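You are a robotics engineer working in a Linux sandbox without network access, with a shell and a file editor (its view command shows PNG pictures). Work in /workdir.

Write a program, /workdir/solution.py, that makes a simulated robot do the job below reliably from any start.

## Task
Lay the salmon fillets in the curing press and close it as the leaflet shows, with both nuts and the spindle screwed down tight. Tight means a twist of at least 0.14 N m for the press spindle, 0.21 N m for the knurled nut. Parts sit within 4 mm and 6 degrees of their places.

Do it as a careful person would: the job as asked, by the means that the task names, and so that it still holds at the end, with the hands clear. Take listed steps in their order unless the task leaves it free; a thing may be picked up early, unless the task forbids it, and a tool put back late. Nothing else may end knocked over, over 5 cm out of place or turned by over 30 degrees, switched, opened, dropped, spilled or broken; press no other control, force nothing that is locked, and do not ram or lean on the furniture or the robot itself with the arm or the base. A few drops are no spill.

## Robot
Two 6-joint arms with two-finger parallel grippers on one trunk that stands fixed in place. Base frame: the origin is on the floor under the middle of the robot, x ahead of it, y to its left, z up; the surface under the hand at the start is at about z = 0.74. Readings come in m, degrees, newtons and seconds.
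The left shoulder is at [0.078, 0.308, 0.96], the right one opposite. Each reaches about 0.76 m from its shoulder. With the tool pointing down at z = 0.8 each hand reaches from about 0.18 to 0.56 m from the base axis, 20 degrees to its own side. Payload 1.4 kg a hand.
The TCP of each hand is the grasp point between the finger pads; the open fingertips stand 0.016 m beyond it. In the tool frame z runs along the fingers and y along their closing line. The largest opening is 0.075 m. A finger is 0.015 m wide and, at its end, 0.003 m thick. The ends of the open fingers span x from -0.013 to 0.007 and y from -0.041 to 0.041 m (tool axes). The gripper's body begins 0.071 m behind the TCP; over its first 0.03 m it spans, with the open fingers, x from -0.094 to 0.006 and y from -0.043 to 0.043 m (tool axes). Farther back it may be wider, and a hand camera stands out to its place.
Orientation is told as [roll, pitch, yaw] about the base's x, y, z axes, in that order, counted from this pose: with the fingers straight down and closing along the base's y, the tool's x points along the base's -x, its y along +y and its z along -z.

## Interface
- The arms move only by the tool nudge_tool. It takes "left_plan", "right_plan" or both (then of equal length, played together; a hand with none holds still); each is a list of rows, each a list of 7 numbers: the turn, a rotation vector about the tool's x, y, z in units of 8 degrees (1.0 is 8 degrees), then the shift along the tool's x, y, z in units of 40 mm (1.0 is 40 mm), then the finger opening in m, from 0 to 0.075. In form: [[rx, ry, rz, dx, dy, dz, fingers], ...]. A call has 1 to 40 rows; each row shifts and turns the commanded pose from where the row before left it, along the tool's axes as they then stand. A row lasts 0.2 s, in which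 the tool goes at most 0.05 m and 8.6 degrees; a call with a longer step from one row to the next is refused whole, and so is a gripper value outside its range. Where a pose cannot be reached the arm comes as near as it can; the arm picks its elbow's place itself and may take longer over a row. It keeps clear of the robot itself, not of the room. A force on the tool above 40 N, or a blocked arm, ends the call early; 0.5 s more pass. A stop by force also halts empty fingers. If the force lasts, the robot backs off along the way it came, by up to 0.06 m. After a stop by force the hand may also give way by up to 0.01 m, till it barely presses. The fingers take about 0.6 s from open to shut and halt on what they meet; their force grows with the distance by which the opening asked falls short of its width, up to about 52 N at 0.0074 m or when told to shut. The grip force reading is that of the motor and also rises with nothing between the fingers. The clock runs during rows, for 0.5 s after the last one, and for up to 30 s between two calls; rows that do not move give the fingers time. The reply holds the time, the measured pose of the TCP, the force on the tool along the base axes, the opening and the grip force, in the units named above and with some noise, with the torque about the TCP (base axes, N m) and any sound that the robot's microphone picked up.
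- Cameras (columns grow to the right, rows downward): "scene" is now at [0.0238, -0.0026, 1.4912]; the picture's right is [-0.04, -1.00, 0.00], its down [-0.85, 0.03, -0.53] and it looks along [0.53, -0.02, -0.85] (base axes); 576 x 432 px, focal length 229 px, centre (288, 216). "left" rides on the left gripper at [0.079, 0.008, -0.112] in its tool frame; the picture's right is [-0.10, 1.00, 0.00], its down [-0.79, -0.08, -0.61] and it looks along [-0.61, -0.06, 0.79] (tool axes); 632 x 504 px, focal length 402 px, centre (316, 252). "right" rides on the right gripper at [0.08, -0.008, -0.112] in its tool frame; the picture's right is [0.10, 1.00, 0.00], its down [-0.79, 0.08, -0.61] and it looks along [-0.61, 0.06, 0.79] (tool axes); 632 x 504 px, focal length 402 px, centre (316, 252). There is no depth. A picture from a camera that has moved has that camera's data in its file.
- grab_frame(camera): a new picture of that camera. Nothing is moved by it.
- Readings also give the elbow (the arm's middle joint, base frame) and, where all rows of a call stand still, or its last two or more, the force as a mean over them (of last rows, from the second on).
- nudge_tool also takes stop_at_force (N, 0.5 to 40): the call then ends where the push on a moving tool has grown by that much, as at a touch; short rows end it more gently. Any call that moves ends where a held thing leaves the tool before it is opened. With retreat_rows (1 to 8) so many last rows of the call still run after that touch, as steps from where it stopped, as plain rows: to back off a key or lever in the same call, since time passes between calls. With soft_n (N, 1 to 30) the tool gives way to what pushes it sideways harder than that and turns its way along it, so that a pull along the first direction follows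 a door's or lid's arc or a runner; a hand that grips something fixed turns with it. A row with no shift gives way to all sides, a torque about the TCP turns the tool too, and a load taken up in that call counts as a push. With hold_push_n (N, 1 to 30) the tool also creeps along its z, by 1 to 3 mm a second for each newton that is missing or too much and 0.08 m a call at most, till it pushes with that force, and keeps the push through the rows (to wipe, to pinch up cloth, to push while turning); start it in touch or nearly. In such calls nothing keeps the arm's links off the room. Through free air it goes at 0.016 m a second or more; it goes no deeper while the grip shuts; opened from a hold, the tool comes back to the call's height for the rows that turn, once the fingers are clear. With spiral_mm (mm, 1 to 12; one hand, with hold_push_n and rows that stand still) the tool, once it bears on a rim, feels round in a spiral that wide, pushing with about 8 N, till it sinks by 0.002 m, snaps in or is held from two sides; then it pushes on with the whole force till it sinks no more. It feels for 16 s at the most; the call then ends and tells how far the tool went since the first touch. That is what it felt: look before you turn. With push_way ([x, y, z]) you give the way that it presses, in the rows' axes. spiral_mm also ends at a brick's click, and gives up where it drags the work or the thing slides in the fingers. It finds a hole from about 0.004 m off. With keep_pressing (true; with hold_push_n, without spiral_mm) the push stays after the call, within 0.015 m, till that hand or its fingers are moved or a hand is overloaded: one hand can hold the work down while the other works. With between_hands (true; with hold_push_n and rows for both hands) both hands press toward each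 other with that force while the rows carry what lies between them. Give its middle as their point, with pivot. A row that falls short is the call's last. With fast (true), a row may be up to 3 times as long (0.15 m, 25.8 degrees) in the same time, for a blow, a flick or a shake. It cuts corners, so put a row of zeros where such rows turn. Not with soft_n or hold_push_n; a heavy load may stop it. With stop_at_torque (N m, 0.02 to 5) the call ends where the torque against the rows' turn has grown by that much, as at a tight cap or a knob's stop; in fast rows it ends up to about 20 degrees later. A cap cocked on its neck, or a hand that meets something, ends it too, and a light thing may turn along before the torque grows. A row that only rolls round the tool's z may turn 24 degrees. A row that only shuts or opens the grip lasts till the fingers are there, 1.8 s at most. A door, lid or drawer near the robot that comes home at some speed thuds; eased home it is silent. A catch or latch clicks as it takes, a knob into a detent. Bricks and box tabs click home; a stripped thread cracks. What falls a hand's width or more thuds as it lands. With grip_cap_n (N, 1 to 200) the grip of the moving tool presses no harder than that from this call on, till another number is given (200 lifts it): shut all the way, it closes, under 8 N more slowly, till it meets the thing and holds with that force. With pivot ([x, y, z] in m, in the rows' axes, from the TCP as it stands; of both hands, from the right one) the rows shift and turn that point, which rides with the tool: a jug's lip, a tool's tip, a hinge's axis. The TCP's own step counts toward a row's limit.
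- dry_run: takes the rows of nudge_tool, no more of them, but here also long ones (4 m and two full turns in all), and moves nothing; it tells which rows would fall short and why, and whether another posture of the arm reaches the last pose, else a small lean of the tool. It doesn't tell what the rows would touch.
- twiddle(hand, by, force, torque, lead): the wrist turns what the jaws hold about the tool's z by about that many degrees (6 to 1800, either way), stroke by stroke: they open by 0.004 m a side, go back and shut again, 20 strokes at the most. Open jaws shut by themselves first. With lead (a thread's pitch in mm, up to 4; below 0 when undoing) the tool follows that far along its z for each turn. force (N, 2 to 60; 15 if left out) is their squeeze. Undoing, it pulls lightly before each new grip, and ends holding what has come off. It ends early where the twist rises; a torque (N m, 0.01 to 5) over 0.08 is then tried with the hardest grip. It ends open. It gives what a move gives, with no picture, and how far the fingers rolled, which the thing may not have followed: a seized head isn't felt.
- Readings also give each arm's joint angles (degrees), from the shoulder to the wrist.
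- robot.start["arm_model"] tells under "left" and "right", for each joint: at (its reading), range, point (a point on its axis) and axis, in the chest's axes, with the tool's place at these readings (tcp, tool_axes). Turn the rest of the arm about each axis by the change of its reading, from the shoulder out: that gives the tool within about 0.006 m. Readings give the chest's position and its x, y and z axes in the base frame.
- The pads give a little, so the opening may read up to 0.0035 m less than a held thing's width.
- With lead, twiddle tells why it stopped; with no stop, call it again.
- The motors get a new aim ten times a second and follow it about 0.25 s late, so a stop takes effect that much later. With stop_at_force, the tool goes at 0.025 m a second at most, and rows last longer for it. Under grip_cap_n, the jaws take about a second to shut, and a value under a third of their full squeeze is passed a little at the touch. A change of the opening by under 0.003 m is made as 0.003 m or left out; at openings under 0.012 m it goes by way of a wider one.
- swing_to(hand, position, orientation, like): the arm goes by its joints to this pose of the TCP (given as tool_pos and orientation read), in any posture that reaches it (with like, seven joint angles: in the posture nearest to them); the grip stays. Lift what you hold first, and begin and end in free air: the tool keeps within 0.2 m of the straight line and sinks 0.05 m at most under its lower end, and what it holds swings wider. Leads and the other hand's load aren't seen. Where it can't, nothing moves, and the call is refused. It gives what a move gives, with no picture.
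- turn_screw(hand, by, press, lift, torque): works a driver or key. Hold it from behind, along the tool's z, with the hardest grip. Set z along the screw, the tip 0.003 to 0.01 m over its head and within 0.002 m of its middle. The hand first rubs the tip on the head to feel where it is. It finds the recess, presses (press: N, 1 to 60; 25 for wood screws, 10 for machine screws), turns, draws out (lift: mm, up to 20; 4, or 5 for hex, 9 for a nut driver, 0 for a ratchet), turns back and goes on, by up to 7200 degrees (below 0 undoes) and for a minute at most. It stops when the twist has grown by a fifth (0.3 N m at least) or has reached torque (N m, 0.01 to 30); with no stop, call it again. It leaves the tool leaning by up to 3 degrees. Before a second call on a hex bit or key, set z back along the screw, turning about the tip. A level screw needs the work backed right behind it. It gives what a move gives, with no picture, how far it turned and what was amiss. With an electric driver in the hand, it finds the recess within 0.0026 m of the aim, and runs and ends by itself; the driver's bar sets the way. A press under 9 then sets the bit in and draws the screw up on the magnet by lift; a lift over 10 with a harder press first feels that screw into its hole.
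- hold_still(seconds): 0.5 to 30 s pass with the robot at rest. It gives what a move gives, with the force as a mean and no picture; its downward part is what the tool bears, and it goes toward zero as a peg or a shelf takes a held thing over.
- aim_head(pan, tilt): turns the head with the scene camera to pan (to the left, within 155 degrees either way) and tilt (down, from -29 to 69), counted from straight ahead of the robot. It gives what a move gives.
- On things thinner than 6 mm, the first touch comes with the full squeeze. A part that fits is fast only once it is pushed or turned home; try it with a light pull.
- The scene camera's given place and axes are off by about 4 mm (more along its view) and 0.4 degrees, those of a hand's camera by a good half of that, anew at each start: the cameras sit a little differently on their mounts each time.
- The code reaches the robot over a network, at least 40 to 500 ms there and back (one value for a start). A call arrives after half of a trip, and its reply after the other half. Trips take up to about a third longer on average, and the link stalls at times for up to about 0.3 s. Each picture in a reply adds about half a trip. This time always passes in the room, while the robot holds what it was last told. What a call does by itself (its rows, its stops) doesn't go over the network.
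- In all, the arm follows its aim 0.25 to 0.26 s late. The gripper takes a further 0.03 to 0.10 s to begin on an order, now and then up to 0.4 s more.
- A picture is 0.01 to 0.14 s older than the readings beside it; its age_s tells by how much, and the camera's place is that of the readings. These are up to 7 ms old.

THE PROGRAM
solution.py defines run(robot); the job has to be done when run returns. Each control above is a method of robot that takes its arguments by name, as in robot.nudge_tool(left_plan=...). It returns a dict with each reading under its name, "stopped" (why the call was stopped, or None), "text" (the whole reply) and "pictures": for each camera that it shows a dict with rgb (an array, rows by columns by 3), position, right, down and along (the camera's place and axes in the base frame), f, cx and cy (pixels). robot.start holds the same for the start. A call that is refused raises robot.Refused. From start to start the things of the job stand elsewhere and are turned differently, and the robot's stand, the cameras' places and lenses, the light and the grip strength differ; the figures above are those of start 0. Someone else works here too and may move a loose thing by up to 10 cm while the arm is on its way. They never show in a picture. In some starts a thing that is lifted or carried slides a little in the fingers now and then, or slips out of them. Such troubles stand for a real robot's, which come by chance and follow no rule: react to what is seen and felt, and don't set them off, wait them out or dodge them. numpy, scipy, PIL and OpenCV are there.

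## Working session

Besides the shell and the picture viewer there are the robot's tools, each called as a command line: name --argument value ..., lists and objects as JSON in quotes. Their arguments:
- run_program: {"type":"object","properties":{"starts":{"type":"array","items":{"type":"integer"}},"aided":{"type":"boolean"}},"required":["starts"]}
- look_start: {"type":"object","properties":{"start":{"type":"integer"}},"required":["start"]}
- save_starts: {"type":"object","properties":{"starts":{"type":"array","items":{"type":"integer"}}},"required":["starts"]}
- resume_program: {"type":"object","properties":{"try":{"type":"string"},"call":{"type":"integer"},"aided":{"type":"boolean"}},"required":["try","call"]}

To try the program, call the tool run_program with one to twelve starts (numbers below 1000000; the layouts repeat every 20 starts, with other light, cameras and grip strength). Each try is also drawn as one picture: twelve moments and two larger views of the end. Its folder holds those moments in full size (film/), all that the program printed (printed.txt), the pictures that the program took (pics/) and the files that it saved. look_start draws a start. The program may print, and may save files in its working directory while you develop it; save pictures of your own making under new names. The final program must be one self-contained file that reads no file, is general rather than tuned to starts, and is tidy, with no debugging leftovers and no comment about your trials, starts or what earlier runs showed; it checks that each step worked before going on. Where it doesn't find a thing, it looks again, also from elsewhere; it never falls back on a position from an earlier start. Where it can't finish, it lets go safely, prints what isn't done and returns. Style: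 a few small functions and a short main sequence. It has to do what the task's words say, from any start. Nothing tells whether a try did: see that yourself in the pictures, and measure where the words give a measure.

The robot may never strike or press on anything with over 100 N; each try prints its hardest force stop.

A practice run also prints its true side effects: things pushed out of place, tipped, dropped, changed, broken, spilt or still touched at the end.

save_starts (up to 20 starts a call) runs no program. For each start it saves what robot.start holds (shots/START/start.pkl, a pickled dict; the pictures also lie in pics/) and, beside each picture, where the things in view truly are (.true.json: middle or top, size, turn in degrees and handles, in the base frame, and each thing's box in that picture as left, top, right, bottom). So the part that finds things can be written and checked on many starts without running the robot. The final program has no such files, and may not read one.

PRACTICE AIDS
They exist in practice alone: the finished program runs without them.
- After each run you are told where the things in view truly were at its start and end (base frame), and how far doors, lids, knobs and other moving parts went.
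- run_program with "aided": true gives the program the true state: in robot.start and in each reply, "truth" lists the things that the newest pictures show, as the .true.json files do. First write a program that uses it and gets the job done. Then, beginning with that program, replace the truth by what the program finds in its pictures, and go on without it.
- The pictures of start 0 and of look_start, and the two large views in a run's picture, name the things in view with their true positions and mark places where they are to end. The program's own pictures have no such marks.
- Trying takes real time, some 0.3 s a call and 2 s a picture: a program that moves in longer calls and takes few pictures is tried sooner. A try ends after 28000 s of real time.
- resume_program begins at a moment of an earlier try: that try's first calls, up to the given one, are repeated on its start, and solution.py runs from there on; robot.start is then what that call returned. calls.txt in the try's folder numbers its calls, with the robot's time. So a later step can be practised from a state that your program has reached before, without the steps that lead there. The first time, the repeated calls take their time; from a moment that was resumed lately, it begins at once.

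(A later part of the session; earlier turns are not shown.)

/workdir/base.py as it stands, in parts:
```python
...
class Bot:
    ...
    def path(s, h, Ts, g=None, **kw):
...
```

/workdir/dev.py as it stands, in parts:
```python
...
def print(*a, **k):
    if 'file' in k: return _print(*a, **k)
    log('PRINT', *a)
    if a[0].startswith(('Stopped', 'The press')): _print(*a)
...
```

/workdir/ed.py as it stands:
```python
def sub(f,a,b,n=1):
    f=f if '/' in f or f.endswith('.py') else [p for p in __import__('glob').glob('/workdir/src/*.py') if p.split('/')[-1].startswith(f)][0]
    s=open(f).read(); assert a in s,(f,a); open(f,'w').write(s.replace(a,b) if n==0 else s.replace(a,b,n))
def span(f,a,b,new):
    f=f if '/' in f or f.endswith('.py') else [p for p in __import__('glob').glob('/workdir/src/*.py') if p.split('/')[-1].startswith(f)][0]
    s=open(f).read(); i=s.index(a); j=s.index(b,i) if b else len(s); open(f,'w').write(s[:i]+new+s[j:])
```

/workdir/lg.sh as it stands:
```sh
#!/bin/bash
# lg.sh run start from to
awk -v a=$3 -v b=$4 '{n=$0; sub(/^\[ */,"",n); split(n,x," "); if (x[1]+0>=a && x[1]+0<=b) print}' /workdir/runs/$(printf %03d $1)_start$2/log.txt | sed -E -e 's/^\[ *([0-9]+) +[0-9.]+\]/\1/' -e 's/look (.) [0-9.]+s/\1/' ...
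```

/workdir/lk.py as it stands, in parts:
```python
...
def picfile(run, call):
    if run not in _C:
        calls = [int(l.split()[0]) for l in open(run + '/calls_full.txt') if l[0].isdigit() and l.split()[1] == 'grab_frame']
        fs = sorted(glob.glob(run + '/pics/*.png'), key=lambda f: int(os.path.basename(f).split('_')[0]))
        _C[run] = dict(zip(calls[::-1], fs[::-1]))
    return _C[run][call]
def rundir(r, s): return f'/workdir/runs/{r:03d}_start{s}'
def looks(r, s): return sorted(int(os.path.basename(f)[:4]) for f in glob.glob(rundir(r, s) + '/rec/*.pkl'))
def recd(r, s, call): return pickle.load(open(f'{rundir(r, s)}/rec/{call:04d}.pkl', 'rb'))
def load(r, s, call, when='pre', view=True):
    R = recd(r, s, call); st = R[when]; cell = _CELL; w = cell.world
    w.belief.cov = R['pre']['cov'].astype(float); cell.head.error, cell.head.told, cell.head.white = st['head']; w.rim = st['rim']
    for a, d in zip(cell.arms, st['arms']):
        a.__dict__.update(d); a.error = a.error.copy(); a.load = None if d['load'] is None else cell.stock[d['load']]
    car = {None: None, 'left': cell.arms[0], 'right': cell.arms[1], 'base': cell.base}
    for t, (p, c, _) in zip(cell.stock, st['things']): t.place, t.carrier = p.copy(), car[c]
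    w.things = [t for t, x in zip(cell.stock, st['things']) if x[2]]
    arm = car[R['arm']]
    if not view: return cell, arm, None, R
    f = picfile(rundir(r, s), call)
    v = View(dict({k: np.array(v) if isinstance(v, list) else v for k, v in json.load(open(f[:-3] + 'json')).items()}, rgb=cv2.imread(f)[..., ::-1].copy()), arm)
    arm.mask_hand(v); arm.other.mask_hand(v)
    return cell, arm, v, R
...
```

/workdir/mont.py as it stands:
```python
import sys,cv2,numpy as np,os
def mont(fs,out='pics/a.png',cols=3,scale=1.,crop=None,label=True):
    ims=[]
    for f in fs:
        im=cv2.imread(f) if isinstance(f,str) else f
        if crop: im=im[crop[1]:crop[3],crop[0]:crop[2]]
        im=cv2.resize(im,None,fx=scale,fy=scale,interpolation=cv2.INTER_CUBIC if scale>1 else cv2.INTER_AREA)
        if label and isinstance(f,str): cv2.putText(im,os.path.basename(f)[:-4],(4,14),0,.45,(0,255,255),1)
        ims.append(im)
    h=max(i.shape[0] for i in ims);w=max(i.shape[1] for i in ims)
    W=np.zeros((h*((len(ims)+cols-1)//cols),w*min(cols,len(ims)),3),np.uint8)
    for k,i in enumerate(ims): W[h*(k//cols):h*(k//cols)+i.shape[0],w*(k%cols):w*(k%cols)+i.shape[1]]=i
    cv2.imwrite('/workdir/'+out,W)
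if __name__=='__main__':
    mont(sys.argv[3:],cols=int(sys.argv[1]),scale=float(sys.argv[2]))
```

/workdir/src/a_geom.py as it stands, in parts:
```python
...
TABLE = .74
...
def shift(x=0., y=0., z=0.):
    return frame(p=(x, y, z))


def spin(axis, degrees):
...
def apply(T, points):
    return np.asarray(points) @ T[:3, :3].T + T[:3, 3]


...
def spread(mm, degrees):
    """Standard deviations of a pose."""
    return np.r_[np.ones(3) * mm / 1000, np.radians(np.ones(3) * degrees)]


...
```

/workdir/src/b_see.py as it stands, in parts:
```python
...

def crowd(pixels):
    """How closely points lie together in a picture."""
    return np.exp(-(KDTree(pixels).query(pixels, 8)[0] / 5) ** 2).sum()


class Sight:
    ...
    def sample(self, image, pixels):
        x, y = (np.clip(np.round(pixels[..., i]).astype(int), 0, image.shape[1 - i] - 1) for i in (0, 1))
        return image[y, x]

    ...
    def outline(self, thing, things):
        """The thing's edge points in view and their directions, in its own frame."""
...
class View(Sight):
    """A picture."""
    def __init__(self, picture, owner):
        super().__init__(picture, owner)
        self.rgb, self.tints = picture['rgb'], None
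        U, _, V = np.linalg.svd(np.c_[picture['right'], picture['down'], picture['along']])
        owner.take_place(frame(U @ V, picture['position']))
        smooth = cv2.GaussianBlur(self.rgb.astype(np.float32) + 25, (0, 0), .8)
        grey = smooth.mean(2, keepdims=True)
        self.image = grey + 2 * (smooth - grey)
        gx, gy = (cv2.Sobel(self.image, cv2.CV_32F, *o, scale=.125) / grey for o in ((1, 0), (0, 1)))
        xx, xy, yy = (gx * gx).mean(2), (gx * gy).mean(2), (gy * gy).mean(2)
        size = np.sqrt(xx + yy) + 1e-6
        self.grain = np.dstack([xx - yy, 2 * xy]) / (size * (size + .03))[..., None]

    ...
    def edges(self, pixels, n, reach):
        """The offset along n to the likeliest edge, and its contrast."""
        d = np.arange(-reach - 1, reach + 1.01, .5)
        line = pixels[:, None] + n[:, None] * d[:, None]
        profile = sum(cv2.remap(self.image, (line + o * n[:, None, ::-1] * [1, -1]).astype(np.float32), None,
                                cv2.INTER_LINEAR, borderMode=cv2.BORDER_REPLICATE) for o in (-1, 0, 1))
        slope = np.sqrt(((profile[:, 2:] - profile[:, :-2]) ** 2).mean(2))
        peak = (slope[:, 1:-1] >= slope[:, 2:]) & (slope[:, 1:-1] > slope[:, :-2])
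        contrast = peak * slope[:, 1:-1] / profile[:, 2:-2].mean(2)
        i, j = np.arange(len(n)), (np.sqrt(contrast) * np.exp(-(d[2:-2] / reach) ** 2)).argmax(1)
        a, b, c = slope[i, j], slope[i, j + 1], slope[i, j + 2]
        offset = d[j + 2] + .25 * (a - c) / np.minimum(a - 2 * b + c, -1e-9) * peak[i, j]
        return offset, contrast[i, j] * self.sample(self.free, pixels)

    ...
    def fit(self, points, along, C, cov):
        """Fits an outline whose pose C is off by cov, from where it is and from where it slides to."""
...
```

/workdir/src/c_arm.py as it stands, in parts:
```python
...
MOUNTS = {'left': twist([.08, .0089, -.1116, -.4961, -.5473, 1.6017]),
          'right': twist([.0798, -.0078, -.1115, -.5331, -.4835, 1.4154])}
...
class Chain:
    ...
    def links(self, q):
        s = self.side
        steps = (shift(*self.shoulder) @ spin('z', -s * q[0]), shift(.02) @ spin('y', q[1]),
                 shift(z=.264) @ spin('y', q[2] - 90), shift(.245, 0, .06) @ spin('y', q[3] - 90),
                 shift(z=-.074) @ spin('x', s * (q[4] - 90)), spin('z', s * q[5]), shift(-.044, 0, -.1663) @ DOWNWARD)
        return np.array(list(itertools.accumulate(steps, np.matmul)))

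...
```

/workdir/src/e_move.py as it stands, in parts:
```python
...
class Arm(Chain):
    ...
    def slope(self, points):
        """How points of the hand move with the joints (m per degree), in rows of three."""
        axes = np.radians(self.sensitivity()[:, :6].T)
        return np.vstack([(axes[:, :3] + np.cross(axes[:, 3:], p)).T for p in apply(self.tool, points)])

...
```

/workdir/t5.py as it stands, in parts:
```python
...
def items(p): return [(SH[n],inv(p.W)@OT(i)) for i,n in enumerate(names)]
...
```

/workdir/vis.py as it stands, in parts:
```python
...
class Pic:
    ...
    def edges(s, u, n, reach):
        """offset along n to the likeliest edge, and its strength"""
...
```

```bash
cd /workdir && ls -d runs/*/pics 2>/dev/null | wc -l; ls shots/0 shots/0/pics | head -12 | tr '\n' ' '; cat m.sh; echo; ./lg.sh 30 6 960 1200 | grep -E "TAKE|PULL|PRINT|SPOT|SNAP|inhand" | cut -c1-150 | head -50
```

```text
1
shots/0: pics start.pkl  shots/0/pics: 000_left.json 000_left.png 000_left.true.json 000_right.json 000_right.png 000_right.true.json 000_scene.json #!/bin/bash
# m.sh cols scale run:n ...
python3 - "$@" <<'P'
import sys; sys.path.insert(0,'/workdir')
from mont import mont
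import cv2,glob
ims=[]
for a in sys.argv[3:]:
    p=a.split(':'); f=glob.glob(f'/workdir/runs/{int(p[0]):03d}_start{p[1]}/d{int(p[2]):04d}.jpg')[0]; im=cv2.imread(f)
    if len(p)>3:
        x,y,w,h=map(int,p[3].split(',')); im=im[y:y+h,x:x+w]
    im=cv2.resize(im,None,fx=float(sys.argv[2]),fy=float(sys.argv[2]),interpolation=cv2.INTER_AREA)
    cv2.putText(im,':'.join(p[1:3]),(4,16),0,.55,(0,255,255),1); ims.append(im)
mont(ims,cols=int(sys.argv[1]))
P

978 SNAP tight
981 PULL spindl [766 -229.4 745.5] right catch [790.5 -196 795.5] q [5.4 91.6 25 2.4 64.6 -97.2] legs [-114.8 34.9] 0s
995 PULL spindl [760.2 -227.7 745.7] right catch [787.3 -187.6 795.4] q [6 89.6 29.1 0.4 64.5 -97.2] legs [-115.6 32 ] 0s
1014 PULL spindl [749.8 -222.5 746 ] right catch [772 -167 795.1] q [7.8 83.3 42.4 -6.6 64.4 -97.3] legs [-118 -21.9] 0s
1028 PULL spindl [742.2 -224.6 745.7] right catch [737.8 -173.5 799.2] q [10 74.3 48 -1.6 88.9 5 ] legs [-118 -22] 1s
1041 PULL spindl [732 -236.3 746.2] right catch [718.8 -188.5 799.8] q [9.1 67.6 61.7 -8.7 89 5.1] legs [-118.3 -20 ] 1s
1055 PULL spindl [693.9 -255.6 745.8] right catch [690.5 -204.9 800 ] q [8.1 60.6 76.3 -16.2 89 5.1] legs [-118.7 -17.9] 1s
1069 TAKE spindl [679.1 -266.7 745.8] right ROUGH cost 5.1 tilt 45 swing -30 open 66 at [1.4 -0.3 67.3]
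1084 PRINT press spindle: the fingers have missed the press spindle
1088 PRINT press spindle: the press spindle is not where it was
1092 PRINT press spindle: the press spindle has moved
1094 TAKE spindl [633.3 -289 745.2] right ROUGH cost 2.0 tilt 45 swing 15 open 66 at [1.5 -0.2 67.3]
1103 r w47.5 spindl 0.44 err[-2 7 3] tilt 73/74 inhand [58.1 -0.2 -25 ] | low: spindl0.4
1103 PRINT press spindle: the press spindle is not in the hand as it should be
1105 r w47.5 spindl 0.43 err[-2 7 3] tilt 73/74 inhand [58.1 -0.2 -25 ] | low: spindl0.4
1106 r w47.5 spindl 0.40 err[-2 7 3] tilt 73/74 inhand [58.1 -0.2 -25 ] | low: spindl0.4
1114 PRINT press spindle: the press spindle has moved
1116 TAKE spindl [618.7 -285.8 746 ] right ROUGH cost 2.1 tilt 38 swing 15 open 66 at [0.4 -0.1 67.6]
1119 PRINT press spindle: the right arm cannot reach that far
1121 TAKE spindl [618.1 -285.7 746.5] right ROUGH cost 2.1 tilt 38 swing 15 open 66 at [1.6 -0.3 67.2]
1133 r w47.9 spindl 0.43 err[-9 3 1] tilt 73/73 inhand [60.7 -0.2 -18.1] | low: spindl0.4 collar0.5
1133 PRINT press spindle: the press spindle is not in the hand as it should be
1135 r w48.1 spindl 0.49 err[-9 3 1] tilt 73/73 inhand [60.7 -0.2 -18.1] | low: spindl0.5 collar0.5
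1136 r w48.1 spindl 0.37 err[-9 3 1] tilt 73/73 inhand [60.7 -0.2 -18.1] | low: spindl0.4 collar0.5
1146 PRINT press spindle: the press spindle has moved
1150 TAKE spindl [623.7 -285.7 747.3] right ROUGH cost 3.0 tilt 45 swing 15 open 66 at [2.3 -0.9 67 ]
1163 r w47.5 spindl 0.44 err[-9 1 2] tilt 74/74 inhand [59.1 -0.2 -24.8] | low: spindl0.4 nut0.5 collar0.5
1163 PRINT press spindle: the press spindle is not in the hand as it should be
1165 r w47.5 spindl 0.47 err[-9 1 2] tilt 74/74 inhand [59.1 -0.2 -24.8] | low: spindl0.5 cap0.5 nut0.5 collar0.5
1166 r w47.5 spindl 0.50 err[-9 1 2] tilt 74/74 inhand [59.1 -0.2 -24.8] | low: spindl0.5 cap0.5 nut0.5 collar0.5 fillet0.5
1166 SPOT [316.4 -69.1 745.8] 42 2s
1170 r w47.5 spindl 0.52 err[-5 7 1] tilt 75/74 inhand [59.1 -0.2 -24.8] | low: spindl0.5
1178 TAKE spindl [315.8 -70.5 746.1] right cost 0.0 tilt 0 swing -0 open 69 at [0.8 -0.3 67.5]
1189 r w47.9 spindl 0.32 err[-6 7 2] tilt 74/74 inhand [63 0 23.3] | low: spindl0.3
1189 PRINT press spindle: the press spindle is not in the hand as it should be
1191 r w47.9 spindl 0.38 err[-6 7 2] tilt 74/74 inhand [63 0 23.3] | low: spindl0.4 rack0.5
1192 r w47.9 spindl 0.34 err[-6 7 2] tilt 74/74 inhand [63 0 23.3] | low: spindl0.3 rack0.5
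1198 PRINT Stopped, as the press spindle is not in its place Not done: press spindle
```

```bash
cd /workdir && ./m.sh 4 .3 30:6:1094 30:6:1101 30:6:1103 30:6:1133 30:6:1170 30:6:1178 30:6:1186 30:6:1189 2>&1 | tail -1; ./lg.sh 30 6 1088 1103 | cut -c1-120; ./lg.sh 30 6 1171 1189 | cut -c1-120
```

```text
IndexError: list index out of range
1088 r w74.7 spindl 0.34 err[11 27 0] tilt 73/73 | low: spindl0.3
1088 PRINT press spindle: the press spindle is not where it was
1090 view r spindl dist 0.27 az 107 el 45 2s
1092 r w74.7 spindl 1.04 err[2 -1 -1] tilt 73/73
1092 PRINT press spindle: the press spindle has moved
1092 view r spindl dist 0.27 az 106 el 46 2s
1094 r w74.7 spindl 1.17 err[2 -1 0] tilt 72/73
1094 TAKE spindl [633.3 -289 745.2] right ROUGH cost 2.0 tilt 45 swing 15 open 66 at [1.5 -0.2 67.3]
1096 r w65.5 spindl 1.01 err[2 -0 0] tilt 73/73
1097 trim [-3.1 -0.4 -1.9]3.3 -> [-0.8 -0.3 0.3]0.9 1 calls
1099 r w65.5 spindl 0.94 err[2 -0 0] tilt 73/73
1103 r w47.5 spindl 0.44 err[-2 7 3] tilt 73/74 inhand [58.1 -0.2 -25 ] | low: spindl0.4
1103 PRINT press spindle: the press spindle is not in the hand as it should be
1174 view r spindl dist 0.23 az -126 el 36 1s
1178 r w75.0 spindl 0.64 err[-6 8 0] tilt 74/74 | low: fillet0.2
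1178 TAKE spindl [315.8 -70.5 746.1] right cost 0.0 tilt 0 swing -0 open 69 at [0.8 -0.3 67.5]
1182 r w69.0 spindl 0.49 err[-6 8 0] tilt 74/74 | low: spindl0.5
1184 r w69.0 spindl 0.50 err[-6 8 0] tilt 74/74 | low: spindl0.5
1185 trim [-0.2 -1.5 -1.3]1.7 -> [0 0.3 0.3]0.3 1 calls
1189 r w47.9 spindl 0.32 err[-6 7 2] tilt 74/74 inhand [63 0 23.3] | low: spindl0.3
1189 PRINT press spindle: the press spindle is not in the hand as it should be
```

```bash
cd /workdir && ./m.sh 3 .35 30:6:1099 30:6:1103 30:6:1133 30:6:1178 30:6:1184 30:6:1189 2>&1 | tail -1
```

```text
(no output)
```

View /workdir/pics/a.png

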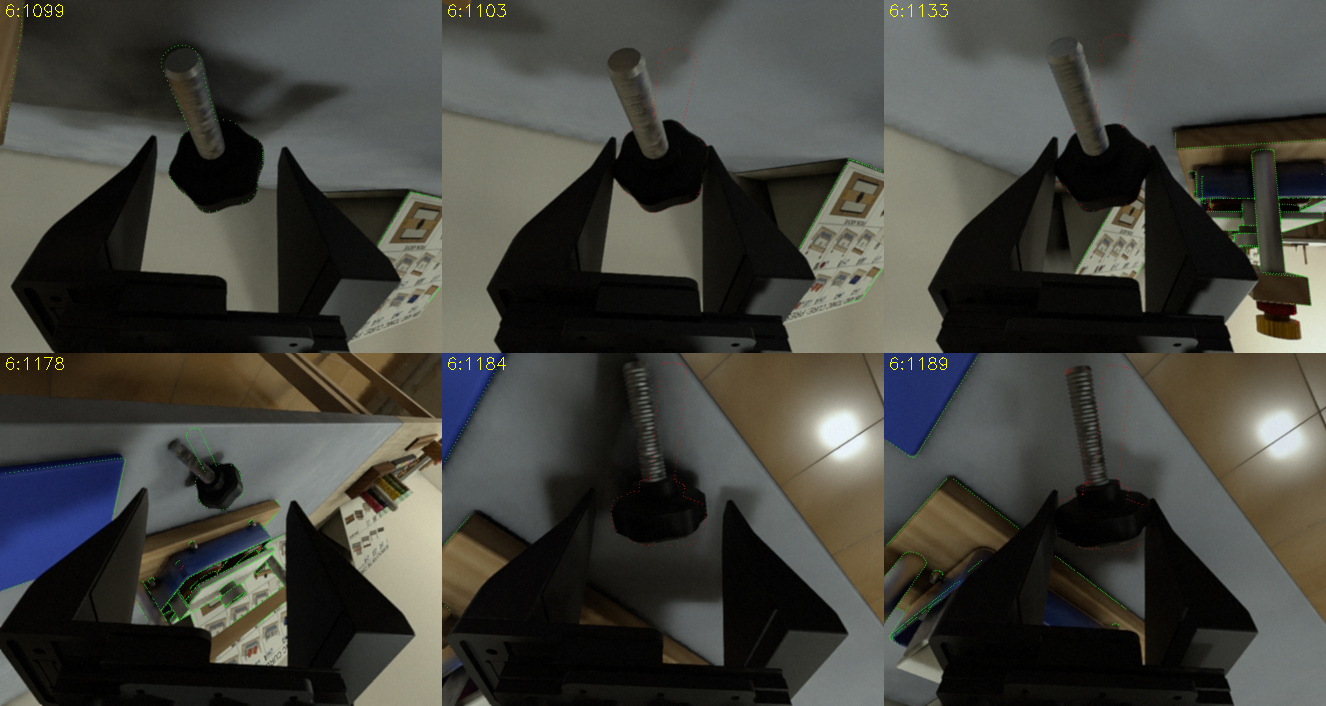

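```bash
cd /workdir && ./lg.sh 30 18 1000 1220 | grep -E "TAKE|PULL|PRINT|SPOT|SNAP|inhand" | cut -c1-140 | head -24; ./lg.sh 30 17 1000 1130 | grep -E "TAKE|PULL|PRINT|SPOT|SNAP|inhand" | cut -c1-140 | head -20;  ./lg.sh 30 11 1095 1140 | cut -c1-140 | head -34; grep -a -A1 -E "^(108[4-6]) " runs/030_start18/calls_full.txt | grep -o "right_width: [0-9.]*"
```

```text
1022 SNAP tight
1025 PULL spindl [767.8 -89.6 745.5] right catch [783.1 -146.7 792.7] q [8.2 87.3 34.6 -6.9 86.6 88.3] legs [-117.2 -26 ] 0s
1038 PULL spindl [734 -76.6 744.9] right catch [746.6 -131.5 798.1] q [9.9 75.5 51.1 -3.5 86.7 87.7] legs [-116.3 -29.7] 1s
1054 PULL spindl [727.7 -70 745.3] right catch [757.5 -122.5 797.3] q [10.4 80.4 41 1.7 86.7 87.8] legs [-116 -30.7] 0s
1070 TAKE spindl [716.5 -63.7 745.5] right ROUGH cost 8.2 tilt 58 swing 30 open 66 at [2.4 -0.1 67 ]
1088 PRINT press spindle: the fingers have missed the press spindle
1090 PRINT press spindle: the press spindle has moved
1092 TAKE spindl [673.8 -60.1 744.9] right ROUGH cost 9.8 tilt 58 swing -30 open 64 at [0.1 -0 67.7]
1102 PRINT press spindle: the press spindle has moved
1106 PULL spindl [674.3 -68 745.5] right catch [733.7 -114.7 800 ] q [19.2 74.9 45.7 2.8 93.9 -43 ] legs [-79.1 11.9] 4s
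1119 TAKE spindl [671.4 -88 745.7] right ROUGH cost 1.5 tilt 30 swing -15 open 66 at [0.2 0 67.6]
1130 PRINT press spindle: the fingers have missed the press spindle
1134 PRINT press spindle: the press spindle has moved
1138 TAKE spindl [719.2 -28.3 746 ] right ROUGH cost 2.2 tilt 45 swing -15 open 66 at [3.6 0.8 66.5]
1148 PRINT press spindle: the fingers have missed the press spindle
1150 TAKE spindl [722.9 -32.6 750.8] right ROUGH cost 3.1 tilt 45 swing -15 open 66 at [3.6 0.7 66.7]
1161 PRINT press spindle: the fingers have missed the press spindle
1165 TAKE spindl [725.1 -31.4 748.8] right ROUGH cost 2.0 tilt 45 swing -15 open 75 at [1.8 0.3 67.2]
1175 PRINT press spindle: the fingers have missed the press spindle
1177 PRINT press spindle: the press spindle has moved
1179 TAKE spindl [720.6 -10.3 746.4] right cost 2.2 tilt 45 swing 0 open 69 at [-1.2 -0.3 68 ]
1192 PRINT press spindle: the fingers have missed the press spindle
1194 TAKE spindl [720.9 -13 746.8] right ROUGH cost 2.0 tilt 45 swing -15 open 66 at [-1.6 -0.4 68 ]
1205 PRINT press spindle: the fingers have missed the press spindle
1026 SNAP tight
1029 PULL spindl [784.8 -360.1 743.8] right catch [766.2 -348.8 801 ] q [-3.8 72.2 51.2 -6.5 90.6 -0.3] legs [1.7 -80 ] 16s
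1041 PRINT press spindle: the press spindle has moved
1043 PULL spindl [775.5 -359.1 746.6] right catch [781.5 -437.9 801.7] q [-7.7 78.9 42.8 -9 93.4 -44.1] legs [-13.5 119.2] 12s
1057 PRINT press spindle: the press spindle has moved
1059 PULL spindl [769.4 -255.3 746.4] right catch [798.3 -299.7 795.4] q [5 81.3 46.1 -14.5 95.4 -87.8] legs [-120 1.1] 0s
1073 TAKE spindl [756.5 -251 745.1] right ROUGH cost 9.4 tilt 58 swing 30 open 75 at [0.2 -0.1 67.6]
1084 PRINT press spindle: the fingers have missed the press spindle
1086 PRINT press spindle: the press spindle has moved
1088 PRINT press spindle: the press spindle has moved
1090 TAKE spindl [706.3 -246.4 745.2] right ROUGH cost 5.7 tilt 54 swing -30 open 66 at [1.2 0.2 67.4]
1108 r w46.0 spindl 0.49 err[-10 -6 1] tilt 74/74 inhand [55.9 1.5 -33.7] | low: spindl0.5
1109 r w46.0 spindl 0.47 err[-10 -6 1] tilt 74/74 inhand [55.9 1.5 -33.7] | low: spindl0.5
1109 SPOT [305.3 -51.5 745.8] 22 2s
1113 r w45.8 spindl 0.57 err[4 -13 1] tilt 74/74 inhand [55.1 1.5 -31.5]
1121 PRINT press spindle: the press spindle has moved
1123 TAKE spindl [297.1 -22.3 742.8] left cost 0.1 tilt 10 swing 0 open 69 at [-0.6 -0.2 67.9]
1095 swing -88 -125 at [3.9 -0.3 -0.3] az 0.6 F [6.3 -3.5 -0.1] Mz 0.130 (0.13) w28.7 
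1096 swing -125 -162 at [-0.4 0.5 -0.9] az 1.2 F [-5.3 0.3 0.2] Mz 0.339 (0.31) w29.0 
1097 swing -162 -200 at [5.3 0.7 -0.3] az 1.1 F [-3.2 -3.6 0.6] Mz 0.427 (0.43) w28.7 
1101 l w43.6 nut 0.95 off [0.1 -0.3 -6.3] turn -0.1 lean 0.1
1103 SNAP tight
1104 view r spindl dist 0.28 az -163 el 37 2s
1106 r w74.9 spindl 1.00 err[-4 -3 -1] tilt 75/74
1106 PRINT press spindle: the press spindle has moved
1106 view r spindl dist 0.22 az -173 el 25 2s
1108 r w74.9 spindl 1.16 err[-4 -2 -0] tilt 75/74
1108 TAKE spindl [493.8 -537.5 746.1] right cost 0.7 tilt 10 swing 0 open 69 at [0.1 0 67.7]
1110 r w69.0 spindl 0.98 err[0 -7 -0] tilt 74/74
1112 trim [7.3 -7.6 -2.1]11.3 -> [1.6 -0.9 -0.3]2.3 2 calls
1114 r w69.0 spindl 0.89 err[1 -7 -0] tilt 74/74
1115 trim [2.8 -0.5 4.8]3.9 -> [-1.1 -0.3 0.5]1.2 1 calls
1118 ! nudge_tool stopped in row 8 (right hand): the held thing left the tool; the commanded pose is now the measured one
1118 PRINT press spindle: the right arm was stopped: stopped in row 8 (right hand): the held thing left the tool; the commanded pose is now 
1121 view r spindl dist 0.28 az 154 el 20 2s
1123 r w74.6 spindl 0.36 err[7 -16 -21] tilt 74/180 | low: spindl0.4
1123 PRINT press spindle: the press spindle is not where it was
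1125 view r spindl dist 0.27 az -123 el 45 2s
1127 r w74.6 spindl 0.70 err[-19 28 -22] tilt 74/180
1127 TAKE spindl [558.4 -444.6 745.8] right ROUGH cost 0.9 tilt 20 swing 0 open 60 at [0.2 0 67.6]
1129 r w59.4 spindl 0.43 err[-20 27 -21] tilt 74/180 | low: spindl0.4
1129 PRINT press spindle: the press spindle is not where it was
1131 view r spindl dist 0.28 az 164 el 28 2s
1133 r w74.6 spindl 0.47 err[11 -14 -22] tilt 74/180 | low: spindl0.5
1133 PULL spindl [620.4 -545.8 745.8] right catch [597.5 -510.8 804 ] q [-21.6 49.7 78 13.3 91.6 -3.9] legs [-79.9 -3.8] 7s
1135 r w0.0 spindl 0.40 err[12 -14 -22] tilt 74/180 | low: spindl0.4
1135 PRINT press spindle: the press spindle is not where it was
1137 view r spindl dist 0.28 az 164 el 28 2s
1139 r w74.6 spindl 0.50 err[12 -13 -21] tilt 74/180 | low: spindl0.5
1139 PULL spindl [620.3 -545.6 745.8] right catch [597.9 -509.8 803.7] q [-21.5 49.8 77.9 13.2 91.6 -3.9] legs [-79.9 -3.9] 7s
right_width: 0.066
right_width: 0.0239
right_width: 0.0239
```

```bash
cd /workdir && ./lg.sh 30 18 1119 1206 | grep -v -E "view|trim" | cut -c1-90 | head -40; for c in 1127 1145 1158 1172 1189 1202; do grep -a -A1 -E "^$c " runs/030_start18/calls_full.txt | grep -o "right_width: [0-9.]*"; done | tr '\n' ' '
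```

```text
1119 r w75.0 spindl 0.76 err[-14 -49 -0] tilt 74/73
1119 TAKE spindl [671.4 -88 745.7] right ROUGH cost 1.5 tilt 30 swing -15 open 66 at [0.2 
1123 r w66.0 spindl 0.75 err[-13 -49 0] tilt 74/73 | low: dish0.5
1126 r w66.0 spindl 0.81 err[-13 -49 0] tilt 74/73 | low: base0.2 dish0.4
1130 PRINT press spindle: the fingers have missed the press spindle
1134 r w75.0 spindl 1.00 err[15 -33 3] tilt 71/74 | low: dish0.4 rack0.5
1134 PRINT press spindle: the press spindle has moved
1138 r w75.0 spindl 0.80 err[16 -33 2] tilt 71/74 | low: base0.4
1138 TAKE spindl [719.2 -28.3 746 ] right ROUGH cost 2.2 tilt 45 swing -15 open 66 at [3.6
1140 r w66.0 spindl 0.87 err[16 -33 2] tilt 71/74
1143 r w66.0 spindl 1.02 err[15 -34 1] tilt 71/74
1148 PRINT press spindle: the fingers have missed the press spindle
1150 r w75.0 spindl 0.95 err[19 -51 4] tilt 75/74 | low: base0.4
1150 TAKE spindl [722.9 -32.6 750.8] right ROUGH cost 3.1 tilt 45 swing -15 open 66 at [3.
1152 r w66.0 spindl 0.72 err[19 -51 4] tilt 76/74
1156 r w66.0 spindl 0.98 err[19 -51 4] tilt 76/74
1161 PRINT press spindle: the fingers have missed the press spindle
1165 r w75.0 spindl 0.82 err[30 -27 2] tilt 75/74
1165 TAKE spindl [725.1 -31.4 748.8] right ROUGH cost 2.0 tilt 45 swing -15 open 75 at [1.
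1167 r w75.0 spindl 0.83 err[30 -27 2] tilt 75/74
1170 r w75.0 spindl 0.81 err[30 -27 2] tilt 75/74
1175 PRINT press spindle: the fingers have missed the press spindle
1177 r w75.0 spindl 0.73 err[34 -12 -0] tilt 76/74
1177 PRINT press spindle: the press spindle has moved
1179 r w75.0 spindl 0.87 err[34 -12 -1] tilt 76/74
1179 TAKE spindl [720.6 -10.3 746.4] right cost 2.2 tilt 45 swing 0 open 69 at [-1.2 -0.3 
1181 r w69.1 spindl 0.62 err[34 -12 -1] tilt 76/74
1184 r w69.1 spindl 0.80 err[34 -12 -0] tilt 76/74
1192 PRINT press spindle: the fingers have missed the press spindle
1194 r w75.0 spindl 0.84 err[45 -11 -1] tilt 77/73
1194 TAKE spindl [720.9 -13 746.8] right ROUGH cost 2.0 tilt 45 swing -15 open 66 at [-1.6
1196 r w66.0 spindl 0.68 err[44 -14 1] tilt 76/73
1199 r w66.0 spindl 0.89 err[44 -14 1] tilt 76/74
1205 PRINT press spindle: the fingers have missed the press spindle
right_width: 0.0 right_width: 0.0245 right_width: 0.0242 right_width: 0.0242 right_width: 0.0254 right_width: 0.0251 
```

```bash
cd /workdir && ./lg.sh 30 18 1088 1119 | grep -v -E "view|trim" | cut -c1-110; grep -a "BASE MOVED" runs/030_start18/log.txt | tail -5; ./m.sh 3 .35 30:18:1102 30:18:1119 30:18:1126 30:18:1143 30:18:1156 30:18:1184
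```

```text
1088 PRINT press spindle: the fingers have missed the press spindle
1090 r w74.4 spindl 1.00 err[-23 -35 -1] tilt 73/73
1090 PRINT press spindle: the press spindle has moved
1092 r w74.4 spindl 0.98 err[-21 -33 -1] tilt 74/73 | low: base0.3
1092 TAKE spindl [673.8 -60.1 744.9] right ROUGH cost 9.8 tilt 58 swing -30 open 64 at [0.1 -0 67.7]
1095 r w63.5 spindl 0.75 err[-21 -33 -0] tilt 74/73
1098 r w63.5 spindl 0.65 err[-21 -33 -0] tilt 73/73
1102 r w63.5 spindl 0.70 err[-11 -32 -1] tilt 74/74
1102 PRINT press spindle: the press spindle has moved
1106 r w74.4 spindl 0.97 err[-10 -31 -1] tilt 75/74
1106 PULL spindl [674.3 -68 745.5] right catch [733.7 -114.7 800 ] q [19.2 74.9 45.7 2.8 93.9 -43 ] legs [-79.
1109 r w0.0 spindl 0.82 err[-10 -31 -1] tilt 75/74
1111 r w0.0 spindl 0.85 err[-10 -30 -1] tilt 75/74
1119 r w75.0 spindl 0.76 err[-14 -49 -0] tilt 74/73
1119 TAKE spindl [671.4 -88 745.7] right ROUGH cost 1.5 tilt 30 swing -15 open 66 at [0.2 0 67.6]
[879 1613.7]    BASE MOVED nudge_tool (0.458, -0.06, 0.822, -90.0)
[977 1852.1]    BASE MOVED nudge_tool (0.457, -0.06, 0.822, -90.0)
[991 1876.7]    BASE MOVED nudge_tool (0.458, -0.06, 0.822, -90.0)
[993 1882.2]    BASE MOVED nudge_tool (0.457, -0.06, 0.822, -90.0)
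[1064 2033.7]    BASE MOVED nudge_tool (0.443, -0.064, 0.822, -96.0)
```

View /workdir/pics/a.png

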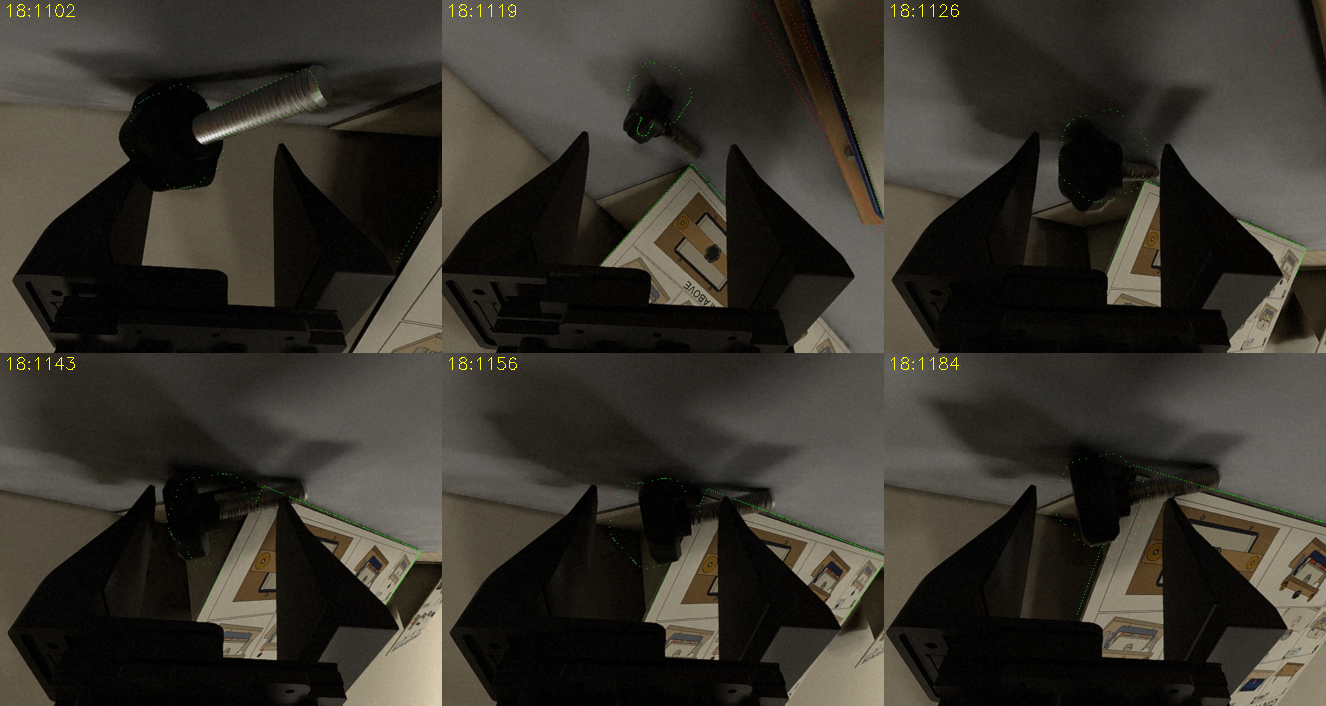

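```bash
cd /workdir && python3 - <<'EOF'
from ed import *
sub('lk.py', """    f = picfile(rundir(r, s), call)
    v = View(dict({k: np.array(v) if isinstance(v, list) else v for k, v in json.load(open(f[:-3] + 'json')).items()}, rgb=cv2.imread(f)[..., ::-1].copy()), arm)
""", """    if os.path.isdir(rundir(r, s) + '/pics'):
        f = picfile(rundir(r, s), call)
        v = View(dict({k: np.array(v) if isinstance(v, list) else v for k, v in json.load(open(f[:-3] + 'json')).items()}, rgb=cv2.imread(f)[..., ::-1].copy()), arm)
    else:
        im = cv2.imread(f'{rundir(r, s)}/d{call:04d}.jpg'); d = im.astype(int) - cv2.medianBlur(im, 7); b, g, rr = d.transpose(2, 0, 1)
        m = ((g - (b + rr) / 2 > 18) | (rr - (b + g) / 2 > 18)).astype(np.uint8)
        im = cv2.inpaint(im, cv2.dilate(m, np.ones((3, 3))), 2, cv2.INPAINT_TELEA)
        im = cv2.resize(im, None, fx=.5, fy=.5, interpolation=cv2.INTER_CUBIC); T = arm.links(R['post']['arms'][cell.arms.index(arm)]['q'])[6] @ MOUNTS[arm.name]
        p = dict(pickle.load(open(f'/workdir/shots/{s}/start.pkl', 'rb'))['pictures'][arm.name], rgb=im[..., ::-1].copy(), position=T[:3, 3], right=T[:3, 0], down=T[:3, 1], along=T[:3, 2])
        v = View(p, arm)
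""")
EOF
cat lib.py | cut -c1-200 | head -20; cat > t59.py <<'EOF'
from lk import *
R=recd(30,18,1126); print([x for x in R['truth'] if 'spindle' in x['name']])
for s in (5,6,7,10,11,12,13,14,16,17,18,19):
    out={}
    for c in looks(30,s)[10:200:12]:
        cell,arm,v,R=load(30,s,c)
        rng=np.random.default_rng(0); P=rng.uniform([10,10],[620,490],(1500,2)); a=rng.uniform(0,7,1500); n=np.c_[np.cos(a),np.sin(a)]
        v.free[:]=1; off,con=v.edges(P,n,2); g=v.sample(v.image.mean(2),P); hit=np.minimum(con/.03,1)**2*(abs(off)<1.2)
        out.setdefault(arm.name,[]).append((np.median(con*g),np.median((con*g)[g<60]),np.median((con*g)[g>110]) if (g>110).any() else np.nan,hit.mean(),hit[g<70].mean(),np.median(g)))
    print(s,*[(k[0],np.nanmedian(x,0).round(2).tolist()) for k,x in sorted(out.items())])
EOF
python3 t59.py
```

```text
import os,sys,pickle,json,glob,time
for f in sorted(glob.glob('/workdir/src/*.py')): exec(compile(open(f).read(),f,'exec'))
np.set_printoptions(precision=3,suppress=True,linewidth=170)
from mont import mont
import base as B_
def pics(run):
    L=[e for e in pickle.load(open(f'{run}/log.pkl','rb')) if e['kind']=='pic']
    for e in L: e['cam']['rgb']=cv2.imread(f"{run}/{e['file']}")[...,::-1].copy()
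    return L
def truth(L):
    out=[]
    for e in L:
        for t in (e.get('truth') or []):
            if not any(o['name']==t['name'] and np.allclose(o['centre'],t['centre'],atol=.003) for o in out): out.append(t)
    return out
def top(view,z=.748,res=.002,x=(.25,.95),y=(-.65,.65)):
    Y,X=np.meshgrid(np.arange(y[1],y[0],-res),np.arange(x[1],x[0],-res))
    u=view.pixels(apply(inv(view.owner.camera),np.dstack([X,Y,0*X+z]))).astype(np.float32)
    return cv2.remap(view.rgb[...,::-1],u[...,0],u[...,1],cv2.INTER_CUBIC)
def overlay(view,things,S=1,col=(0,255,0),im=None,only=None):
[{'name': 'press spindle', 'centre': [0.631, -0.073, 0.756], 'size': [0.048, 0.047, 0.075], 'yaw': -132.0, 'tilt': 73, 'foot_top_z': [0.718, 0.795]}, {'name': 'spindle block', 'centre': [0.582, -0.45, 0.757], 'size': [0.06, 0.06, 0.034], 'yaw': -90.0, 'tilt': 0, 'foot_top_z': [0.74, 0.774]}]
5 ('l', [0.8399999737739563, 0.7799999713897705, 0.8500000238418579, 0.1899999976158142, 0.2800000011920929, 111.55999755859375]) ('r', [0.800000011920929, 0.5899999737739563, 0.8100000023841858, 0.20999999344348907, 0.2800000011920929, 97.94999694824219])
6 ('l', [0.699999988079071, 0.5600000023841858, 0.7099999785423279, 0.20000000298023224, 0.25999999046325684, 83.45999908447266]) ('r', [1.0299999713897705, 0.8700000047683716, 1.0499999523162842, 0.30000001192092896, 0.4300000071525574, 78.29000091552734])
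7 ('l', [0.9900000095367432, 0.8399999737739563, 1.0399999618530273, 0.23000000417232513, 0.33000001311302185, 106.83999633789062]) ('r', [1.2799999713897705, 1.1799999475479126, 1.3200000524520874, 0.3400000035762787, 0.5299999713897705, 94.95999908447266])
10 ('l', [1.2400000095367432, 1.0800000429153442, 1.2699999809265137, 0.3100000023841858, 0.46000000834465027, 105.80000305175781]) ('r', [1.25, 1.1100000143051147, 1.309999942779541, 0.30000001192092896, 0.49000000953674316, 96.11000061035156])
11 ('l', [0.7300000190734863, 0.6100000143051147, 0.7200000286102295, 0.1899999976158142, 0.25, 90.22000122070312]) ('r', [1.340000033378601, 1.2400000095367432, 1.350000023841858, 0.33000001311302185, 0.5099999904632568, 97.93000030517578])
12 ('l', [1.0, 0.8999999761581421, 1.0499999523162842, 0.3100000023841858, 0.4000000059604645, 84.69999694824219]) ('r', [1.2599999904632568, 1.1299999952316284, 1.2799999713897705, 0.3400000035762787, 0.5699999928474426, 89.94999694824219])
13 ('l', [1.2300000190734863, 1.0700000524520874, 1.2599999904632568, 0.28999999165534973, 0.4300000071525574, 85.93000030517578]) ('r', [1.25, 1.1399999856948853, 1.2899999618530273, 0.3499999940395355, 0.5299999713897705, 82.8499984741211])
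14 ('l', [0.8199999928474426, 0.7099999785423279, 0.8299999833106995, 0.2199999988079071, 0.28999999165534973, 87.66000366210938]) ('r', [1.1699999570846558, 1.0399999618530273, 1.149999976158142, 0.3799999952316284, 0.5199999809265137, 74.25])
16 ('l', [0.7300000190734863, 0.6200000047683716, 0.7599999904632568, 0.2199999988079071, 0.27000001072883606, 75.61000061035156]) ('r', [0.7200000286102295, 0.5699999928474426, 0.7200000286102295, 0.23000000417232513, 0.27000001072883606, 81.0199966430664])
17 ('l', [0.8500000238418579, 0.699999988079071, 0.800000011920929, 0.2199999988079071, 0.3100000023841858, 93.75]) ('r', [0.7799999713897705, 0.6499999761581421, 0.7699999809265137, 0.2800000011920929, 0.33000001311302185, 67.2699966430664])
18 ('l', [0.9900000095367432, 0.8799999952316284, 1.0399999618530273, 0.25999999046325684, 0.3400000035762787, 89.45999908447266]) ('r', [1.399999976158142, 1.309999942779541, 1.4299999475479126, 0.41999998688697815, 0.5799999833106995, 74.0999984741211])
19 ('l', [1.0399999618530273, 0.9100000262260437, 1.0700000524520874, 0.25, 0.3400000035762787, 98.63999938964844]) ('r', [0.7400000095367432, 0.6299999952316284, 0.7099999785423279, 0.2199999988079071, 0.28999999165534973, 86.66999816894531])
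```

```bash
cd /workdir && nproc && python3 - <<'EOF'
from ed import *
sub('b_', "        self.grain = np.dstack(", "        self.noise = NOISE * np.percentile(size * grey[..., 0], 40)\n        self.grain = np.dstack(")
sub('b_', "contrast = peak * slope[:, 1:-1] / profile", "contrast = peak * np.maximum(slope[:, 1:-1] - 3 * self.noise, 0) / profile")
sub('b_', '"""The offset along n to the likeliest edge, and its contrast."""', '"""The offset along n to the likeliest edge, and its contrast beyond the picture\'s noise."""')
sub('b_', "def crowd(", "NOISE = 1\n\n\ndef crowd(")
EOF
cat > t60.py <<'EOF'
import os; os.environ['OMP_NUM_THREADS']=os.environ['OPENBLAS_NUM_THREADS']='1'
from lk import *
from multiprocessing import Pool
cv2.setNumThreads(1)
def terr(cell,t,R,tb):
    B = shift(tb['centre'][0], tb['centre'][1], TABLE) @ spin('z', tb['yaw']); E = cell.base.pose
    if (B[:3, 0] @ E[:3, 0]) < 0: B = B @ spin('z', 180)
    c = apply(B @ inv(E) @ t.pose, [0, 0, t.kind.solids[:, 6].max() / 2]); d = [norm(c - x['centre']) for x in R['truth'] if x['name'] == t.kind.name]
    return min(d)*1000 if d else np.nan
def job(s):
    out=[]; tb=None
    for i,c in enumerate(looks(30,s)):
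        R=recd(30,s,c); tb=next((x for x in R['truth'] if x['name']=='press base'),tb) if not (s==18 and c>1060) else tb
        held=[a['load'] for a in R['pre']['arms'] if a['load'] is not None]; f=held[0] if held else R['sought']
        if f is None or (f!=18 and i%3): continue
        cell,arm,v,R=load(30,s,c,'post'); t=cell.stock[f]; w=cell.world
        if t not in w.things: continue
        o=v.outline(t,w.things)
        if len(o[0])<10: continue
        n0=v.noise; sh=[]
        for k in (0,1,1.4,1.8):
            v.noise=n0*k; C=inv(arm.camera)@t.pose; sh.append(v.fit(*o,C,np.diag(spread(.5,.5)**2)).share)
        out.append((t.kind.name,s,c,terr(cell,t,R,tb),n0,*sh))
    return out
if __name__=='__main__':
    D=sum(Pool(8).map(job,(5,6,7,10,11,12,13,14,16,17,18,19),1),[]); pickle.dump(D,open('noise.pkl','wb'))
    print({s:round(float(np.median([d[4] for d in D if d[1]==s])),2) for s in (5,11,18)})
    for k in sorted({d[0] for d in D}):
        A=np.array([d[3:] for d in D if d[0]==k]); g=A[A[:,0]<3.5,2:]; b=A[A[:,0]>8,2:]
        print(k[-8:],len(g),'p3',np.percentile(g,3,0).round(2),'p15',np.percentile(g,15,0).round(2),'med',np.median(g,0).round(2),*(['| bad',len(b),np.median(b,0).round(2),np.percentile(b,90,0).round(2)] if len(b)>3 else []))
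EOF
time python3 t60.py
```

```text
2
{5: 0.77, 11: 1.15, 18: 1.22}
collar 104 p3 [0.76 0.76 0.75 0.76] p15 [0.88 0.86 0.85 0.83] med [0.95 0.95 0.94 0.94] | bad 5 [0.74 0.61 0.56 0.54] [0.89 0.86 0.85 0.85]
er slice 90 p3 [0.83 0.81 0.79 0.78] p15 [0.89 0.87 0.87 0.86] med [0.95 0.95 0.93 0.93]
ing dish 59 p3 [0.75 0.75 0.74 0.75] p15 [0.84 0.84 0.84 0.83] med [0.89 0.88 0.88 0.88]
ain rack 49 p3 [0.7  0.67 0.65 0.64] p15 [0.8  0.78 0.78 0.77] med [0.91 0.9  0.9  0.9 ]
r sachet 51 p3 [0.79 0.74 0.67 0.59] p15 [0.86 0.84 0.82 0.78] med [0.96 0.95 0.95 0.93]
rled nut 11 p3 [0.94 0.94 0.94 0.92] p15 [0.96 0.96 0.94 0.94] med [0.99 0.99 0.99 0.99]
on slice 103 p3 [0.86 0.85 0.84 0.83] p15 [0.91 0.9  0.89 0.87] med [0.95 0.95 0.94 0.94]
ess beam 122 p3 [0.87 0.84 0.83 0.81] p15 [0.91 0.9  0.89 0.88] med [0.97 0.96 0.96 0.96] | bad 67 [0.79 0.72 0.7  0.7 ] [0.92 0.89 0.88 0.86]
ss plate 58 p3 [0.77 0.72 0.7  0.69] p15 [0.82 0.77 0.74 0.72] med [0.86 0.83 0.82 0.81]
 spindle 240 p3 [0.72 0.67 0.65 0.6 ] p15 [0.8  0.76 0.75 0.74] med [0.92 0.9  0.89 0.88] | bad 86 [0.64 0.36 0.31 0.27] [0.81 0.67 0.61 0.58]
n fillet 119 p3 [0.67 0.6  0.58 0.57] p15 [0.76 0.76 0.75 0.75] med [0.92 0.91 0.91 0.9 ]
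rust cap 60 p3 [0.75 0.67 0.62 0.58] p15 [0.86 0.76 0.73 0.69] med [0.91 0.87 0.85 0.84]
real	2m49.978s
user	5m29.674s
sys	0m1.957s
```

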